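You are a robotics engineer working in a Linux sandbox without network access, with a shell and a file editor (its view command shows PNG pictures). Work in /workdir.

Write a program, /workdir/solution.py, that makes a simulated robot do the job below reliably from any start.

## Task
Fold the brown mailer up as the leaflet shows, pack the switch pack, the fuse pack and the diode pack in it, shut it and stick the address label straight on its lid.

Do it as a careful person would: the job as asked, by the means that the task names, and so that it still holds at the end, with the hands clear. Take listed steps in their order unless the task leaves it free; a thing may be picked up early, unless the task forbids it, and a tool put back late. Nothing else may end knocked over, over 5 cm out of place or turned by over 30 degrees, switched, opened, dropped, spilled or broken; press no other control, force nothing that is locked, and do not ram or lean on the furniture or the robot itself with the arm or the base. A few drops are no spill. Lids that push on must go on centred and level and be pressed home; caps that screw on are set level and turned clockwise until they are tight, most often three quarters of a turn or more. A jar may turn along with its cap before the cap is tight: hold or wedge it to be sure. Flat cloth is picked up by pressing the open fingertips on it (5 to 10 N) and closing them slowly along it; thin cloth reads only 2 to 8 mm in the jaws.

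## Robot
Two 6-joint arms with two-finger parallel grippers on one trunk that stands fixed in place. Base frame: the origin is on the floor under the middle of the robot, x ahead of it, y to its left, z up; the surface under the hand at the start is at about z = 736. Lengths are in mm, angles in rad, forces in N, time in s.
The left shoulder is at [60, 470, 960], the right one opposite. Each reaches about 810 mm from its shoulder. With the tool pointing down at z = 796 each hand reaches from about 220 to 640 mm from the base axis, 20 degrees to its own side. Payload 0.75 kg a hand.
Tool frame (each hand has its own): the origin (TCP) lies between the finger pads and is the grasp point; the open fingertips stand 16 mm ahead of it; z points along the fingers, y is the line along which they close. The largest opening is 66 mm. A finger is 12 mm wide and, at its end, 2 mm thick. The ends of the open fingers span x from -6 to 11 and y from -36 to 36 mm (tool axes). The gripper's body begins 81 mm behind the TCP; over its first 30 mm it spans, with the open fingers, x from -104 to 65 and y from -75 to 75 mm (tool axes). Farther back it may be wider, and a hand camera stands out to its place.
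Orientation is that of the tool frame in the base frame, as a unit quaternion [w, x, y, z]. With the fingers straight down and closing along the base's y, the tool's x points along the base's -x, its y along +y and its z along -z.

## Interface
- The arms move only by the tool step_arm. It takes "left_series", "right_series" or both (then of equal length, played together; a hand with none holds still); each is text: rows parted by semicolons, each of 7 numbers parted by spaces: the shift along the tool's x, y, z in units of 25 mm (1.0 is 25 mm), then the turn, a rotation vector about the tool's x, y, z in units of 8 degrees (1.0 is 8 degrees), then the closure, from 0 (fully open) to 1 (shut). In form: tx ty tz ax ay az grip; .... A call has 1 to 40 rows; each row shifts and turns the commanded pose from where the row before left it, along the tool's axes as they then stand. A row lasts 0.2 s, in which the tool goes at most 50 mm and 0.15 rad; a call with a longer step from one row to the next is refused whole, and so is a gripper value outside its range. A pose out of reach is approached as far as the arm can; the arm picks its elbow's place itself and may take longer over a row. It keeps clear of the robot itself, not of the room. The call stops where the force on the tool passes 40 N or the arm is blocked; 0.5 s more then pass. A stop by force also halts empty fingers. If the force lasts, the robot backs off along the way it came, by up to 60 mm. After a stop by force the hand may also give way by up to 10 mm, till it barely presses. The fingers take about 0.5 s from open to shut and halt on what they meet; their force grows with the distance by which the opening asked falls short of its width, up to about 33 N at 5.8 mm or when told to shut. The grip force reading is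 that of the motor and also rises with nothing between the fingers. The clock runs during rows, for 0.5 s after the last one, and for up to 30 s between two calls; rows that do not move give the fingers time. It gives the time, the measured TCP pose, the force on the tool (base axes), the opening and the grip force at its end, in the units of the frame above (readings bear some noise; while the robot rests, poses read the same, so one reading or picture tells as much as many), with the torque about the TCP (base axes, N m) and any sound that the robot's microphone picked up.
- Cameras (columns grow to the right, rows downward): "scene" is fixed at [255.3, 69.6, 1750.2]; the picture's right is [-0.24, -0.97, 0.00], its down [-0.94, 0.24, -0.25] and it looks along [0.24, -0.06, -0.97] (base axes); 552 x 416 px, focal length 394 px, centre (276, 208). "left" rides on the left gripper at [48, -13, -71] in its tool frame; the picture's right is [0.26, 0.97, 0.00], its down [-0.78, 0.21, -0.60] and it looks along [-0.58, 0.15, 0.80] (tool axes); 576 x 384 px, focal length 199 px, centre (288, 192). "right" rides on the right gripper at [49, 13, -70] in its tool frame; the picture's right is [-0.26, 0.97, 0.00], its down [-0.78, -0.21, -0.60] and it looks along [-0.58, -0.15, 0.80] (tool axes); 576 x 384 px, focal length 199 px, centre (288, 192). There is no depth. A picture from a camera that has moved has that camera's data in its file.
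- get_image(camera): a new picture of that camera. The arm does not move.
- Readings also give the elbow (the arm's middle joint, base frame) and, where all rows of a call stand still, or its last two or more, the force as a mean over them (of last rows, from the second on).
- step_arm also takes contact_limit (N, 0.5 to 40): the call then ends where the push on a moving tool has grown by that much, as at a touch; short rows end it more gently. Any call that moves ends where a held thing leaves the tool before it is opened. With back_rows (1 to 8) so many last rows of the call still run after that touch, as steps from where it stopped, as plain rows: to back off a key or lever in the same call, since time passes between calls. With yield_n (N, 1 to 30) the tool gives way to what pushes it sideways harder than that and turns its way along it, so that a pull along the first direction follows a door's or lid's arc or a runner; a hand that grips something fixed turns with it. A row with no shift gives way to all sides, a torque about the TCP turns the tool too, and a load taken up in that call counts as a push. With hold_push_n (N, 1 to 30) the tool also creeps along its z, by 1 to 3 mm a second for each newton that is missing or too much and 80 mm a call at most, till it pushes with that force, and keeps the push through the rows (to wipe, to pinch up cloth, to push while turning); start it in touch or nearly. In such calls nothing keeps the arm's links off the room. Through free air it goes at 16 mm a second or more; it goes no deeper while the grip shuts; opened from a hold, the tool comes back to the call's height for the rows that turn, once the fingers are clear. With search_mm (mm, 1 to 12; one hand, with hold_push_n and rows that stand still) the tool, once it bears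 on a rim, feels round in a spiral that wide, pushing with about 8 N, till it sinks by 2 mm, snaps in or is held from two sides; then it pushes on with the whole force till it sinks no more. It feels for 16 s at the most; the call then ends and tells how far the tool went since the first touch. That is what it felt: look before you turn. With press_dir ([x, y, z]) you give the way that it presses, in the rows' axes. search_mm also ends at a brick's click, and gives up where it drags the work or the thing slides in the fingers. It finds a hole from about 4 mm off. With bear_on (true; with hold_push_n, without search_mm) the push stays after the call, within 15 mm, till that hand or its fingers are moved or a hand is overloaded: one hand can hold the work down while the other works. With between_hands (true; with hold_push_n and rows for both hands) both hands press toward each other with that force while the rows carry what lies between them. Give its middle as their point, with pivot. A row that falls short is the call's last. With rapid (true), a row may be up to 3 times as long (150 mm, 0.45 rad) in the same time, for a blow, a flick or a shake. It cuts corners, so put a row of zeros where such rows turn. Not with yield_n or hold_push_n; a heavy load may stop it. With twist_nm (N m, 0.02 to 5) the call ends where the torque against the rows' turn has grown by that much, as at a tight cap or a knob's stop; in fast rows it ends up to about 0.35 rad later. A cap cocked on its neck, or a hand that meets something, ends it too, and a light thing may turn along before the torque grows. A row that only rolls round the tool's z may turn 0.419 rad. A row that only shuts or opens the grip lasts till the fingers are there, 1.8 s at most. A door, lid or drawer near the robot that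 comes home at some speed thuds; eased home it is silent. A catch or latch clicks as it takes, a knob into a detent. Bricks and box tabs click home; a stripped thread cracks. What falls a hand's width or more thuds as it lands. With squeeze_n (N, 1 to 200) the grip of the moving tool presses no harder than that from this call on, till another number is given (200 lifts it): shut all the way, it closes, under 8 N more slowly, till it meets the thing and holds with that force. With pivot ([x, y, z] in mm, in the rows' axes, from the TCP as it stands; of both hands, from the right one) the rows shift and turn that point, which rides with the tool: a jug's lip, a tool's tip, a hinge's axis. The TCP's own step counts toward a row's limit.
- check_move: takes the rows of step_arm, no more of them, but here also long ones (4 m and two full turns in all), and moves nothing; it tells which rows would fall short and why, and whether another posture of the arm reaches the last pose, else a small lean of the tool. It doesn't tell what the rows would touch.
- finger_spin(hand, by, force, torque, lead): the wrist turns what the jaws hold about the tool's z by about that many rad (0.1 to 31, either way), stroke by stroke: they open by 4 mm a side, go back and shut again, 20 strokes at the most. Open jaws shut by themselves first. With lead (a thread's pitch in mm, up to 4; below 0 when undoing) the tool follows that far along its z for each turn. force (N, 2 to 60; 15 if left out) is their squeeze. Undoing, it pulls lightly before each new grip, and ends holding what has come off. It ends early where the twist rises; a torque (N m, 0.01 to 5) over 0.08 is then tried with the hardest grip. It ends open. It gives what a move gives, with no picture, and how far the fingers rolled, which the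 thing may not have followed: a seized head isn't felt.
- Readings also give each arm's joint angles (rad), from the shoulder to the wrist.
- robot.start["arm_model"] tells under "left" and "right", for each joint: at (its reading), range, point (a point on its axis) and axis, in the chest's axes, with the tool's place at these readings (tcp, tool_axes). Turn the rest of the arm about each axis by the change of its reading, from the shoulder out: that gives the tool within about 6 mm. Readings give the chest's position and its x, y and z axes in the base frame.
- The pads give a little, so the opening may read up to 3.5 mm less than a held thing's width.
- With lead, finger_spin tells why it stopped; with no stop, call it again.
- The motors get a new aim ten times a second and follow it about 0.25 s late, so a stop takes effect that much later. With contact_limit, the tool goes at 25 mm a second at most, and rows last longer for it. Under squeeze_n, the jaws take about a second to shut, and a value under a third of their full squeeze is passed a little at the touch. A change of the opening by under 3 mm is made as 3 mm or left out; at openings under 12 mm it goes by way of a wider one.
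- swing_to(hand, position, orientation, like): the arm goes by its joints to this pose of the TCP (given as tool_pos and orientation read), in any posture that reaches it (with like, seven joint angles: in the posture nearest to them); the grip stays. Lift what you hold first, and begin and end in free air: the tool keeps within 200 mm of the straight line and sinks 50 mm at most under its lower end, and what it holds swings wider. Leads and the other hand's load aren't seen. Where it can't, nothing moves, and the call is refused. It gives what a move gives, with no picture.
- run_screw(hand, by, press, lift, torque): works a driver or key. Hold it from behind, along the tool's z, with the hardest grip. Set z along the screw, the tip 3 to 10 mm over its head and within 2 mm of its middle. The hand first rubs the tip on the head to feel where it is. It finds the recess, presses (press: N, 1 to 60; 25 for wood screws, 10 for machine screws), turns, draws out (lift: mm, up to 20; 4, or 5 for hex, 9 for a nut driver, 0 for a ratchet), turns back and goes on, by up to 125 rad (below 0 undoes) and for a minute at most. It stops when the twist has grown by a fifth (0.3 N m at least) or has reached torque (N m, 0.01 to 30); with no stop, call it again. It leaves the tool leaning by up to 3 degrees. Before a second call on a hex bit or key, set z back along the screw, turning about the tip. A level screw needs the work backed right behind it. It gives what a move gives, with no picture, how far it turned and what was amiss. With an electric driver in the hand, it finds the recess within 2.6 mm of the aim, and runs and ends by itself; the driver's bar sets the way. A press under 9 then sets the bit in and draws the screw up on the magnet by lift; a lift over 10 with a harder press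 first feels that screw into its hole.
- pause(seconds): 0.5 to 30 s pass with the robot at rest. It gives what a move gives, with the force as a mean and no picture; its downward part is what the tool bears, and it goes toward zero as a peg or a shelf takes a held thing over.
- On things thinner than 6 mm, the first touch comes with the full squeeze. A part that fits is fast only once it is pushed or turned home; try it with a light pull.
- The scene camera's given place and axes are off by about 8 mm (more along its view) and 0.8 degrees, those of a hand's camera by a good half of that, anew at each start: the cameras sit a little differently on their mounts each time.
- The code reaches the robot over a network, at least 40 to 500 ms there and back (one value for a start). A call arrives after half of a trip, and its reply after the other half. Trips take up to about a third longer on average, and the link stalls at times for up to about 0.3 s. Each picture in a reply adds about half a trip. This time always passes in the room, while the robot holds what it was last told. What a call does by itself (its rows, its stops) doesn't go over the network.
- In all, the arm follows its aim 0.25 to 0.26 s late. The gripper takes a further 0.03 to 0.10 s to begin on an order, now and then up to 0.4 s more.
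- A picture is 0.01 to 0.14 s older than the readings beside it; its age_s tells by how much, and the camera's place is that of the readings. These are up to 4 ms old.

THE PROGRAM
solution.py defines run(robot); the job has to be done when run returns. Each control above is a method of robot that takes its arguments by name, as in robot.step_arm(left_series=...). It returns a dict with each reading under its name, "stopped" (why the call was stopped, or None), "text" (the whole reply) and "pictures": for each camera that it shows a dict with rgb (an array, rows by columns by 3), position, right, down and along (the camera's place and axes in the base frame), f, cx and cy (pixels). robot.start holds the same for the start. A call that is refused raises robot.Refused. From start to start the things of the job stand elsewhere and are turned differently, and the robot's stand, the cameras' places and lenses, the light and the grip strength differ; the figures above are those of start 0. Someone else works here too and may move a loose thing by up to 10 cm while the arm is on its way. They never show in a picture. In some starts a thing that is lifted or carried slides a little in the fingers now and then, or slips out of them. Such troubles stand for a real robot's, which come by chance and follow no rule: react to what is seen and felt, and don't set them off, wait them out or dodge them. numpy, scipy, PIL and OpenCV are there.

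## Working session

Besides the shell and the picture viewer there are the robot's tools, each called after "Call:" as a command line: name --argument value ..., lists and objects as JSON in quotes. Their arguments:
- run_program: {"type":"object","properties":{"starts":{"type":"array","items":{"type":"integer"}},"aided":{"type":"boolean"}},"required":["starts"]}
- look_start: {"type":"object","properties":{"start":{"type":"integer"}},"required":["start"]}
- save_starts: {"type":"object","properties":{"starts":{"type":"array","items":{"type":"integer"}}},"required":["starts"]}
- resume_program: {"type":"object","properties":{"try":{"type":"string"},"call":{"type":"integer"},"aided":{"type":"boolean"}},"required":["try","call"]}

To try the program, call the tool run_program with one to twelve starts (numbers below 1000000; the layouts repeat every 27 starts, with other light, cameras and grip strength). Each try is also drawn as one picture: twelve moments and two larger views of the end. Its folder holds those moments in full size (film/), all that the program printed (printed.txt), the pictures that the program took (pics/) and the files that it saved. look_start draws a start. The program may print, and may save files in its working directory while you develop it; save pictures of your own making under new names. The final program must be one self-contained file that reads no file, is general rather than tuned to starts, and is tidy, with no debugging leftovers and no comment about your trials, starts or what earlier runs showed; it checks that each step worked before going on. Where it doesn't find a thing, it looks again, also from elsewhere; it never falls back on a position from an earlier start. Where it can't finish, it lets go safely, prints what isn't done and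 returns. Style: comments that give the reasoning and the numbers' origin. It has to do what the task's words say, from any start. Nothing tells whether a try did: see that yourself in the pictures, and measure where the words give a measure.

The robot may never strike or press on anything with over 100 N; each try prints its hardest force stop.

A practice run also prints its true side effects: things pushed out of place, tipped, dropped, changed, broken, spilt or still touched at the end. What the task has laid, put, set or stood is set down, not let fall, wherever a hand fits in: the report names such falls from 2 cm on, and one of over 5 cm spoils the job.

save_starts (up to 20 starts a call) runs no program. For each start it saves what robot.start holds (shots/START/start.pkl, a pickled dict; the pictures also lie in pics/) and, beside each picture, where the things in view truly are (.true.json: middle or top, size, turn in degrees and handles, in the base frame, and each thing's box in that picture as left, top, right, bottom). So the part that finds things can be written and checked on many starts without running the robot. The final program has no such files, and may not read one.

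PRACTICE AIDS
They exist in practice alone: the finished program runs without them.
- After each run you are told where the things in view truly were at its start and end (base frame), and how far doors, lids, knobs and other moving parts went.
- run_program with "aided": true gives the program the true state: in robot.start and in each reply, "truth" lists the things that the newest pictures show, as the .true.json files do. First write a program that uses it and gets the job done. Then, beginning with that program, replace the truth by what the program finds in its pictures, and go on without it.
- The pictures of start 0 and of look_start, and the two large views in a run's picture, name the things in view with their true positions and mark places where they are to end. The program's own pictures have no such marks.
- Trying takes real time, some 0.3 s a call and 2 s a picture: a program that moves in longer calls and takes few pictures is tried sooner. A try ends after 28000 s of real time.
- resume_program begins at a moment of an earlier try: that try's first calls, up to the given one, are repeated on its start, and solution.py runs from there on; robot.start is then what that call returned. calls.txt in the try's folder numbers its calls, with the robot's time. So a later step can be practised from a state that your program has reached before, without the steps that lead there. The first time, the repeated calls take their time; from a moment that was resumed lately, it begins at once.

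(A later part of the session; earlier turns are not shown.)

Call:
resume_program --try "077_start8" --call 353 --aided true

```text
start 8: the program crashed; ended at 728 s after 22 calls; force stops 0; side effects: none; picture: runs/078_start8/film.png
truly, at the start (base frame, mm): brown mailer middle [460.0, -242.0, 746.0], turned 3.0 degrees; switch pack middle [305.0, 65.0, 753.0], turned 39.0 degrees; brown mailer inside top [460.0, -238.0, 748.0], turned 3.0 degrees; fuse pack middle [399.0, 77.0, 753.0], turned 27.0 degrees; diode pack middle [413.0, 158.0, 753.0], turned 112.0 degrees; address label middle [541.0, 6.0, 820.0], turned -60.0 degrees; brown mailer left outer wall middle [346.0, -249.0, 746.0], turned to -0.0 degrees (shut 90.0, open 0.0); brown mailer left wall top middle [311.0, -251.0, 746.0], turned to -0.0 degrees (shut 90.0, open 0.0); brown mailer left back ear middle [353.0, -167.0, 746.0], turned to 0.0 degrees (shut 90.0, open 0.0); brown mailer tuck flap middle [446.0, -1.0, 746.0], turned to -0.0 degrees (shut 90.0, open 0.0); brown mailer left inner wall middle [277.0, -253.0, 746.0], turned to -0.0 degrees (shut 90.0, open 0.0); brown mailer left front ear middle [363.0, -330.0, 746.0], turned to -0.0 degrees (shut 90.0, open 0.0); brown mailer back wall middle [456.0, -159.0, 746.0], turned to -0.0 degrees (shut 90.0, open 0.0); brown mailer left lid wing middle [356.0, -84.0, 746.0], turned to 0.0 degrees (shut 90.0, open 0.0); brown mailer front wall middle [465.0, -325.0, 746.0], turned to 0.0 degrees (shut 90.0, open 0.0); brown mailer lid middle [451.0, -78.0, 746.0], turned to -0.0 degrees (shut 90.0, open 0.0)
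truly, at the end (base frame, mm): brown mailer middle [367.0, -64.0, 746.0], turned 107.0 degrees; switch pack middle [294.0, 116.0, 753.0], turned 20.0 degrees; brown mailer inside top [364.0, -65.0, 748.0], turned 107.0 degrees; fuse pack middle [418.0, 87.0, 753.0], turned 20.0 degrees; diode pack middle [413.0, 158.0, 753.0], turned 112.0 degrees; address label middle [541.0, 6.0, 820.0], turned -60.0 degrees; brown mailer right outer wall middle [344.0, 16.0, 778.0], turned to 89.6 degrees (shut 90.0, open 0.0); brown mailer right inner wall middle [346.0, 8.0, 781.0], turned to 106.3 degrees (shut 90.0, open 0.0); brown mailer right wall top middle [345.0, 13.0, 811.0], turned to 70.2 degrees (shut 90.0, open 0.0); brown mailer front wall middle [418.0, -49.0, 778.0], turned to 87.5 degrees (shut 90.0, open 0.0); brown mailer back wall middle [314.0, -80.0, 778.0], turned to 81.5 degrees (shut 90.0, open 0.0); brown mailer right lid wing middle [275.0, 8.0, 858.0], turned to 0.7 degrees (shut 90.0, open 0.0); brown mailer left front ear middle [448.0, -147.0, 776.0], turned to -1.1 degrees (shut 90.0, open 0.0); brown mailer left back ear middle [343.0, -178.0, 776.0], turned to -1.0 degrees (shut 90.0, open 0.0); brown mailer left outer wall middle [400.0, -174.0, 746.0], turned to 0.1 degrees (shut 90.0, open 0.0); brown mailer tuck flap middle [290.0, -87.0, 935.0], turned to -0.0 degrees (shut 90.0, open 0.0)
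truly, parts that move: brown mailer left outer wall turns from 90 (shut) to 0 (open) degrees: -0 at the start, -0 to 2.1 on the way, 0.1 at the end; brown mailer left wall top turns from 90 (shut) to 0 (open) degrees: -0 at the start, -0 to -0 on the way, -0 at the end; brown mailer left back ear turns from 90 (shut) to 0 (open) degrees: 0 at the start, -1 to 0 on the way, -1 at the end; brown mailer tuck flap turns from 90 (shut) to 0 (open) degrees: -0 at the start, -0 to -0 on the way, -0 at the end; brown mailer left inner wall turns from 90 (shut) to 0 (open) degrees: -0 at the start, -0 to -0 on the way, -0 at the end; brown mailer left front ear turns from 90 (shut) to 0 (open) degrees: -0 at the start, -1.2 to -0 on the way, -1.1 at the end; brown mailer back wall turns from 90 (shut) to 0 (open) degrees: -0 at the start, -0 to 81.6 on the way, 81.5 at the end; brown mailer left lid wing turns from 90 (shut) to 0 (open) degrees: 0 at the start, -0.3 to 0 on the way, -0.3 at the end
test
```

```bash
cd /workdir && W=400 ./l.sh | sed 's/array//g'; ls runs/078_start8/pics/*.png
```

```text
== 078_start8
353 678s L@[146,-5,0] az-6 el0 r270 f0
356 682s look M[365,-66,746]/106/0 F90 B81 RBe89 RFe90 Ro90 Rt70 Ri107
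361 694s around F89.9 B81.1 Ro89.7 Rt70.1 Ri106.7 (([78., -5., 16.]), ([-7., -2.,  3.]), 24.5, 0.0)
363 697s squeeze6 F89.9 B81.2 Ro89.9 Rt71.0 Ri109.1 (([78., -5., 19.]), ([-7., -2.,  0.]), 8.5, 17.4)
364 701s pause F89.8 B81.3 Ro89.9 Rt71.1 Ri109.0 (([78., -5., 19.]), ([-7., -1., -1.]), 8.5, 17.1)
365 703s open F88.7 B81.3 Ro89.8 Rt69.9 Ri108.7 (([79., -5., 13.]), ([21.,  6.,  2.]), 24.5, 0.0)
366 706s squeeze12 F88.7 B81.3 Ro89.9 Rt70.7 Ri109.4 (([80., -6., 19.]), ([-8., -1.,  0.]), 8.6, 11.8)
367 710s pause F88.6 B81.3 Ro89.9 Rt70.7 Ri109.4 (([80., -6., 19.]), ([-7., -2.,  0.]), 8.6, 12.0)
368 712s open F87.8 B81.3 Ro89.8 Rt69.9 Ri108.7 (([79., -5., 14.]), ([22.,  6.,  2.]), 23.6, 0.0)
369 715s squeeze200 F87.8 B81.3 Ro90.0 Rt70.0 Ri110.1 (([79., -5., 17.]), ([-19.,  -5.,  -7.]), 8.3, 29.6)
370 719s pause F87.8 B81.3 Ro90.0 Rt70.1 Ri110.0 (([79., -5., 17.]), ([-19.,  -5.,  -6.]), 8.3, 28.7)
372 721s tilt6 F87.7 B81.3 Ro90.0 Rt70.1 Ri110.0 (([81., -5., 18.]), ([-21.,  -6.,  -6.]), 8.3, 28.9)
373 724s tilt-10 F87.7 B81.6 Ro90.4 Rt78.7 Ri101.6 (([75., -6., 19.]), ([26.,  6.,  6.]), 9.2, 28.8)
374 726s tilt0 F87.5 B81.6 Ro90.0 Rt69.9 Ri110.2 (([78., -5., 17.]), ([-23.,  -8.,  -6.]), 8.3, 28.8)
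375 728s open F87.5 B81.5 Ro89.6 Rt70.2 Ri106.3 (([79., -5., 13.]), ([21.,  6.,  3.]), 24.1, 0.0)
states 375
runs/078_start8/pics/408_right.png
runs/078_start8/pics/410_scene.png
runs/078_start8/pics/411_left.png
runs/078_start8/pics/417_left.png
runs/078_start8/pics/427_left.png
```

```bash
cd /workdir && P=runs/078_start8/pics; python3 dev/sheet.py 2 1.0 $P/411_left.png $P/417_left.png; ls runs/078_start8/film
```

```text
00_638s.png
01_638s.png
02_673s.png
03_673s.png
04_673s.png
05_682s.png
06_682s.png
07_719s.png
08_719s.png
09_719s.png
10_728s.png
11_728s.png
```

View /workdir/v/s.png

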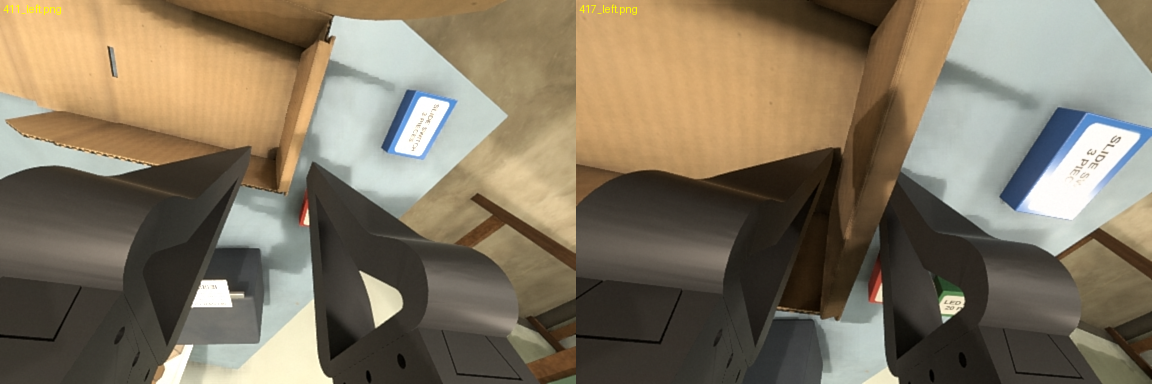

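```bash
cd /workdir && cat > dev/x_lock.py <<'E'
def st(b,tag,*arms):
    A=SPY.angles(); log(tag,' '.join(f'{SHORT[k]}{A[k]:.1f}'+('' if tname(k) in SPY.fresh else '?') for k in ['front wall','back wall',*side_panels('right')]),*[(tipm(b,a,0,0).round(),fm(b,a)) for a in arms])
def main(robot):
    b=begin(robot,Handler); rig=b.rig; L,R=rig.arms
    s=b.shape
    def keys_for(shape, ways):
        on = Key(placed(ways.axes, TIP, ways.spot), 0, shape, speed=12, push=-6*Z, wait=0.2)
        return [backed_off(on, 20, 25), backed_off(on, 0, 6), on]
    k=Stroke(s,all_ways([(76.5,y,68) for y in (-20,0)],[-90],(60,75,85),(90,270)),keys_for)
    up={'back wall':92,'lid':3}
    h=pinching(s,'left wing',spots_on('left wing',36,[10],MID),(up,up))
    c,parts=cast_task(b.room,rig.arms,Task([k,h]),b.mailer.pose); p,q=parts; log(wstr(p),wstr(q))
    b.approach(parts); b.take_hold(p); a=p.arm
    for n in (12,20,28,3):
        rig.move(Path(a).wait(.6,push=-n*Z).wait(1)); st(b,f'press{n}',a)
    save(b,'')
    b.take_hold(q); keys=b.keys(q); rig.move(b.path(q,keys[3:-2])); st(b,'righted',a)
    for n in (12,20,28,3):
        rig.move(Path(a).wait(.6,push=-n*Z).wait(1)); st(b,f'press{n}',a)
    rig.move(b.path(q,keys[-2:])); b.lift_off(a); st(b,'off',a); b.look(a)
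    save(b,'')
E
N=50 ./go.sh x_lock 078_start8/state_375 063_start0/state_210 | head -3
```

```text
375 728s L@[76,-20,68] az-90 el85 r90 f0 R@[-108,173,2] az168 el0 r90 f0
381 741s press12 F87.5 B81.5 Ro89.6 Rt70.2 Ri106.3 (array([ 76., -20.,  68.]), array([21.,  6.,  3.]))
382 743s press20 F87.5 B81.5 Ro89.6 Rt70.2 Ri106.3 (array([ 76., -20.,  68.]), array([21.,  6.,  3.]))
```

Call:
resume_program --try "078_start8" --call 375 --aided true

```text
start 8: the program crashed; ended at 773 s after 24 calls; force stops 0; side effects: none; picture: runs/079_start8/film.png
truly, at the start (base frame, mm): brown mailer middle [460.0, -242.0, 746.0], turned 3.0 degrees; switch pack middle [305.0, 65.0, 753.0], turned 39.0 degrees; brown mailer inside top [460.0, -238.0, 748.0], turned 3.0 degrees; fuse pack middle [399.0, 77.0, 753.0], turned 27.0 degrees; diode pack middle [413.0, 158.0, 753.0], turned 112.0 degrees; address label middle [541.0, 6.0, 820.0], turned -60.0 degrees; brown mailer left outer wall middle [346.0, -249.0, 746.0], turned to -0.0 degrees (shut 90.0, open 0.0); brown mailer left wall top middle [311.0, -251.0, 746.0], turned to -0.0 degrees (shut 90.0, open 0.0); brown mailer left back ear middle [353.0, -167.0, 746.0], turned to 0.0 degrees (shut 90.0, open 0.0); brown mailer tuck flap middle [446.0, -1.0, 746.0], turned to -0.0 degrees (shut 90.0, open 0.0); brown mailer left inner wall middle [277.0, -253.0, 746.0], turned to -0.0 degrees (shut 90.0, open 0.0); brown mailer left front ear middle [363.0, -330.0, 746.0], turned to -0.0 degrees (shut 90.0, open 0.0); brown mailer back wall middle [456.0, -159.0, 746.0], turned to -0.0 degrees (shut 90.0, open 0.0); brown mailer left lid wing middle [356.0, -84.0, 746.0], turned to 0.0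 degrees (shut 90.0, open 0.0); brown mailer front wall middle [465.0, -325.0, 746.0], turned to 0.0 degrees (shut 90.0, open 0.0); brown mailer lid middle [451.0, -78.0, 746.0], turned to -0.0 degrees (shut 90.0, open 0.0)
truly, at the end (base frame, mm): brown mailer middle [372.0, -75.0, 746.0], turned 108.0 degrees; switch pack middle [294.0, 116.0, 753.0], turned 20.0 degrees; brown mailer inside top [368.0, -76.0, 748.0], turned 108.0 degrees; fuse pack middle [418.0, 87.0, 753.0], turned 20.0 degrees; diode pack middle [413.0, 158.0, 753.0], turned 112.0 degrees; address label middle [541.0, 6.0, 820.0], turned -60.0 degrees; brown mailer right wall top middle [347.0, 2.0, 811.0], turned to 71.0 degrees (shut 90.0, open 0.0); brown mailer left lid wing middle [348.0, -182.0, 859.0], turned to -1.4 degrees (shut 90.0, open 0.0); brown mailer right lid wing middle [291.0, -1.0, 859.0], turned to 0.7 degrees (shut 90.0, open 0.0); brown mailer right front ear middle [379.0, 12.0, 779.0], turned to 89.4 degrees (shut 90.0, open 0.0); brown mailer right inner wall middle [349.0, -4.0, 781.0], turned to 104.1 degrees (shut 90.0, open 0.0); brown mailer right outer wall middle [346.0, 5.0, 778.0], turned to 89.5 degrees (shut 90.0, open 0.0); brown mailer lid middle [320.0, -91.0, 859.0], turned to 0.5 degrees (shut 90.0, open 0.0); brown mailer right back ear middle [319.0, -7.0, 777.0], turned to 89.4 degrees (shut 90.0, open 0.0); brown mailer left back ear middle [353.0, -188.0, 776.0], turned to -1.0 degrees (shut 90.0, open 0.0); brown mailer tuck flap middle [318.0, -92.0, 937.0], turned to -0.0 degrees (shut 90.0, open 0.0)
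truly, parts that move: brown mailer left outer wall turns from 90 (shut) to 0 (open) degrees: -0 at the start, -0 to 0.7 on the way, 0.7 at the end; brown mailer left wall top turns from 90 (shut) to 0 (open) degrees: -0 at the start, -0 to -0 on the way, -0 at the end; brown mailer left back ear turns from 90 (shut) to 0 (open) degrees: 0 at the start, -1 to 0 on the way, -1 at the end; brown mailer tuck flap turns from 90 (shut) to 0 (open) degrees: -0 at the start, -0 to -0 on the way, -0 at the end; brown mailer left inner wall turns from 90 (shut) to 0 (open) degrees: -0 at the start, -0 to -0 on the way, -0 at the end; brown mailer left front ear turns from 90 (shut) to 0 (open) degrees: -0 at the start, -1.2 to -0 on the way, -1.1 at the end; brown mailer back wall turns from 90 (shut) to 0 (open) degrees: -0 at the start, -0 to 88.2 on the way, 88.2 at the end; brown mailer left lid wing turns from 90 (shut) to 0 (open) degrees: 0 at the start, -2.2 to 0.1 on the way, -1.4 at the end
test
```

```bash
cd /workdir && W=400 ./l.sh | sed 's/array//g'
```

```text
== 079_start8
375 728s L@[76,-20,68] az-90 el85 r90 f0 R@[-108,173,2] az168 el0 r90 f0
379 733s look M[371,-77,746]/105/0 F88 B82 RBe89 RFe89 Ro90 Rt70 Ri106
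384 742s press12 F82.2 B81.5 Ro90.0 Rt70.5 Ri105.9 (([ 77., -18.,  69.]), ([-18.,  -7.,  14.]))
385 745s press20 F81.9 B81.5 Ro89.6 Rt71.2 Ri105.1 (([ 78., -18.,  69.]), ([-18.,  -7.,  20.]))
386 747s press28 F81.9 B81.5 Ro89.5 Rt71.4 Ri104.9 (([ 79., -18.,  68.]), ([-5., -3., 25.]))
387 750s press3 F81.9 B81.5 Ro89.6 Rt70.5 Ri105.7 (([ 78., -18.,  69.]), ([20.,  7.,  0.]))
391 757s righted F81.8 B81.6? Ro89.6 Rt70.7 Ri105.0 (([ 78., -18.,  69.]), ([22.,  6.,  0.]))
392 760s press12 F81.7 B81.6? Ro89.9 Rt70.9 Ri104.7 (([ 77., -19.,  68.]), ([-16.,  -6.,  12.]))
393 762s press20 F81.7 B81.6? Ro89.5 Rt71.5 Ri104.1 (([ 78., -19.,  68.]), ([ 2., -2., 16.]))
394 765s press28 F81.7 B81.6? Ro89.5 Rt72.0 Ri103.6 (([ 78., -19.,  68.]), ([-19.,  -7.,  28.]))
395 767s press3 F81.7 B81.6? Ro89.5 Rt71.0 Ri104.4 (([ 78., -19.,  69.]), ([21.,  6., -0.]))
397 772s off F81.7? B88.2? Ro89.5 Rt71.0 Ri104.1 (([ 76., -19., 116.]), ([ 5.,  2., -7.]))
399 772s look M[372,-75,746]/108/0 F82 B88 RBe89 RFe89 Ro90 Rt71 Ri104
states 387 399
```

```bash
cd /workdir && python3 - <<'E'
import sys; sys.path.insert(0,'dev')
from ed import sub
sub('55',"point = apply(bent.frame[foot], ways.spot - depth * outward)","point = apply(bent.frame[foot], ways.spot - depth * (outward + max(-cosd(pitch), 0) * Z))")
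E
cat > dev/x_lock.py <<'E'
def st(b,tag,*arms):
    A=SPY.angles(); log(tag,' '.join(f'{SHORT[k]}{A[k]:.1f}'+('' if tname(k) in SPY.fresh else '?') for k in ['front wall','back wall',*side_panels('right')]),SPY.truth['brown mailer']['tilt'],*[(tipm(b,a,0,0).round(),fm(b,a),float(a.reading('gripper_width'))) for a in arms])
def main(robot):
    b=begin(robot,Handler); rig=b.rig; L,R=rig.arms
    s=b.shape
    k=rolling(s,side_panels('right'),range(-20,21,5),[((90,70,107),100,5,36),((90,70,107),100,50,36),((90,90,90),100,50,18)])
    c,parts=pair_up([L],Task([k]),[way_costs(b.room,L,k,b.mailer.pose[None])[0]],[b.mailer.pose]); p=parts[0]; log(wstr(p))
    b.approach(parts); b.reach_in(p); keys=b.keys(p); out=rotate(b.mailer.pose,X)
    keys=[q._replace(tool=shift(out*(6 if q.gap>20 else 0))@q.tool) for q in keys]
    rig.move(b.path(p,keys[2:4])); st(b,'around',L)
    for n in (14,200):
        rig.move(b.path(p,[keys[4]._replace(gap=0.0,wait=1)]),squeeze_n=n); st(b,f'squeeze{n}',L)
        rig.move(Path(L).wait(.6,push=-8*Z).wait(1)); st(b,'push',L)
        rig.move(b.path(p,[keys[3]._replace(wait=1)])); st(b,'open',L)
    b.lift_off(L); rig.move(Path(L).by(50*Z)); b.look(L)
    save(b,'')
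E
N=50 ./go.sh x_lock 079_start8/state_399 063_start0/state_210 | head -2
```

```text
399 772s main:2006 < run:1967 TypeError("'NoneType' object is not subscriptable")
```

Call:
resume_program --try "079_start8" --call 399 --aided true

```text
start 8: the program crashed; ended at 773 s after 0 calls; force stops 0; side effects: none; picture: runs/080_start8/film.png
truly, at the start (base frame, mm): brown mailer middle [460.0, -242.0, 746.0], turned 3.0 degrees; switch pack middle [305.0, 65.0, 753.0], turned 39.0 degrees; brown mailer inside top [460.0, -238.0, 748.0], turned 3.0 degrees; fuse pack middle [399.0, 77.0, 753.0], turned 27.0 degrees; diode pack middle [413.0, 158.0, 753.0], turned 112.0 degrees; address label middle [541.0, 6.0, 820.0], turned -60.0 degrees; brown mailer left outer wall middle [346.0, -249.0, 746.0], turned to -0.0 degrees (shut 90.0, open 0.0); brown mailer left wall top middle [311.0, -251.0, 746.0], turned to -0.0 degrees (shut 90.0, open 0.0); brown mailer left back ear middle [353.0, -167.0, 746.0], turned to 0.0 degrees (shut 90.0, open 0.0); brown mailer tuck flap middle [446.0, -1.0, 746.0], turned to -0.0 degrees (shut 90.0, open 0.0); brown mailer left inner wall middle [277.0, -253.0, 746.0], turned to -0.0 degrees (shut 90.0, open 0.0); brown mailer left front ear middle [363.0, -330.0, 746.0], turned to -0.0 degrees (shut 90.0, open 0.0); brown mailer back wall middle [456.0, -159.0, 746.0], turned to -0.0 degrees (shut 90.0, open 0.0); brown mailer left lid wing middle [356.0, -84.0, 746.0], turned to 0.0 degrees (shut 90.0, open 0.0); brown mailer front wall middle [465.0, -325.0, 746.0], turned to 0.0 degrees (shut 90.0, open 0.0); brown mailer lid middle [451.0, -78.0, 746.0], turned to -0.0 degrees (shut 90.0,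 open 0.0)
truly, at the end (base frame, mm): brown mailer middle [372.0, -75.0, 746.0], turned 108.0 degrees; switch pack middle [294.0, 116.0, 753.0], turned 20.0 degrees; brown mailer inside top [368.0, -76.0, 748.0], turned 108.0 degrees; fuse pack middle [418.0, 87.0, 753.0], turned 20.0 degrees; diode pack middle [413.0, 158.0, 753.0], turned 112.0 degrees; address label middle [541.0, 6.0, 820.0], turned -60.0 degrees; brown mailer right wall top middle [347.0, 2.0, 811.0], turned to 71.0 degrees (shut 90.0, open 0.0); brown mailer left lid wing middle [348.0, -182.0, 859.0], turned to -1.4 degrees (shut 90.0, open 0.0); brown mailer right lid wing middle [291.0, -1.0, 859.0], turned to 0.7 degrees (shut 90.0, open 0.0); brown mailer right front ear middle [379.0, 12.0, 779.0], turned to 89.4 degrees (shut 90.0, open 0.0); brown mailer right inner wall middle [349.0, -4.0, 781.0], turned to 104.1 degrees (shut 90.0, open 0.0); brown mailer right outer wall middle [346.0, 5.0, 778.0], turned to 89.5 degrees (shut 90.0, open 0.0); brown mailer lid middle [320.0, -91.0, 859.0], turned to 0.5 degrees (shut 90.0, open 0.0); brown mailer right back ear middle [319.0, -7.0, 777.0], turned to 89.4 degrees (shut 90.0, open 0.0); brown mailer left back ear middle [353.0, -188.0, 776.0], turned to -1.0 degrees (shut 90.0, open 0.0); brown mailer tuck flap middle [318.0, -92.0, 937.0], turned to -0.0 degrees (shut 90.0, open 0.0)
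truly, parts that move: brown mailer left outer wall turns from 90 (shut) to 0 (open) degrees: -0 at the start, -0 to 0.3 on the way, 0.3 at the end; brown mailer left wall top turns from 90 (shut) to 0 (open) degrees: -0 at the start, -0 to -0 on the way, 0 at the end; brown mailer left back ear turns from 90 (shut) to 0 (open) degrees: 0 at the start, -1 to 0 on the way, -1 at the end; brown mailer tuck flap turns from 90 (shut) to 0 (open) degrees: -0 at the start, -0 to -0 on the way, -0 at the end; brown mailer left inner wall turns from 90 (shut) to 0 (open) degrees: -0 at the start, -0 to -0 on the way, 0 at the end; brown mailer left front ear turns from 90 (shut) to 0 (open) degrees: -0 at the start, -1.1 to -0 on the way, -1.1 at the end; brown mailer back wall turns from 90 (shut) to 0 (open) degrees: -0 at the start, -0 to 88.2 on the way, 88.1 at the end; brown mailer left lid wing turns from 90 (shut) to 0 (open) degrees: 0 at the start, -1.4 to 0 on the way, -1.4 at the end
test
```

```bash
cd /workdir && W=400 ./l.sh | sed 's/array//g'
```

```text
== 080_start8
399 773s main:2006 < run:1967 TypeError("'NoneType' object is not subscriptable")
states
```

```bash
cd /workdir && ls && wc -l src/*.py dev/*.py && cat dev/x_lock.py
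```

```text
all.sh
build.py
dev
go.sh
l.sh
lg.sh
lib.py
mock
pics
runs
shots
solution.py
src
src_ctx6
start0
tru.py
v
    23 src/00_head.py
    99 src/10_geometry.py
   155 src/20_mailer.py
    92 src/30_kinematics.py
   226 src/35_arms.py
   192 src/40_vision.py
   147 src/50_room.py
   299 src/55_strokes.py
   192 src/58_planning.py
   177 src/60_bench.py
   157 src/65_handling.py
    98 src/70_folding.py
    56 dev/aid.py
    80 dev/base.py
    21 dev/cal1.py
    27 dev/cal2.py
    17 dev/cal3.py
    34 dev/cal4.py
    18 dev/cal5.py
    20 dev/col.py
     4 dev/ed.py
    60 dev/hooks.py
    10 dev/lg.py
    31 dev/mkrooms.py
    28 dev/mock.py
   125 dev/mot.py
    53 dev/rect0.py
    49 dev/rect1.py
    12 dev/sheet.py
     9 dev/st.py
    22 dev/st2.py
     4 dev/st3.py
    13 dev/st4.py
     4 dev/st5.py
    21 dev/t1.py
     5 dev/t10.py
    28 dev/t11.py
     9 dev/t12.py
    26 dev/t2.py
    32 dev/t3.py
    13 dev/t4.py
    13 dev/t5.py
    19 dev/t6.py
    12 dev/t7.py
    20 dev/t8.py
    12 dev/t9.py
    20 dev/tr.py
    13 dev/tr2.py
    13 dev/tr3.py
    13 dev/util.py
     7 dev/ways.py
    14 dev/why.py
    12 dev/x_back.py
     7 dev/x_cal.py
    29 dev/x_creep.py
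    30 dev/x_lag.py
    16 dev/x_lock.py
     9 dev/x_park.py
    32 dev/x_pry.py
    44 dev/x_scoop.py
    56 dev/x_slow.py
  3079 total
def st(b,tag,*arms):
    A=SPY.angles(); log(tag,' '.join(f'{SHORT[k]}{A[k]:.1f}'+('' if tname(k) in SPY.fresh else '?') for k in ['front wall','back wall',*side_panels('right')]),SPY.truth['brown mailer']['tilt'],*[(tipm(b,a,0,0).round(),fm(b,a),float(a.reading('gripper_width'))) for a in arms])
def main(robot):
    b=begin(robot,Handler); rig=b.rig; L,R=rig.arms
    s=b.shape
    k=rolling(s,side_panels('right'),range(-20,21,5),[((90,70,107),100,5,36),((90,70,107),100,50,36),((90,90,90),100,50,18)])
    c,parts=pair_up([L],Task([k]),[way_costs(b.room,L,k,b.mailer.pose[None])[0]],[b.mailer.pose]); p=parts[0]; log(wstr(p))
    b.approach(parts); b.reach_in(p); keys=b.keys(p); out=rotate(b.mailer.pose,X)
    keys=[q._replace(tool=shift(out*(6 if q.gap>20 else 0))@q.tool) for q in keys]
    rig.move(b.path(p,keys[2:4])); st(b,'around',L)
    for n in (14,200):
        rig.move(b.path(p,[keys[4]._replace(gap=0.0,wait=1)]),squeeze_n=n); st(b,f'squeeze{n}',L)
        rig.move(Path(L).wait(.6,push=-8*Z).wait(1)); st(b,'push',L)
        rig.move(b.path(p,[keys[3]._replace(wait=1)])); st(b,'open',L)
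    b.lift_off(L); rig.move(Path(L).by(50*Z)); b.look(L)
    save(b,'')
```

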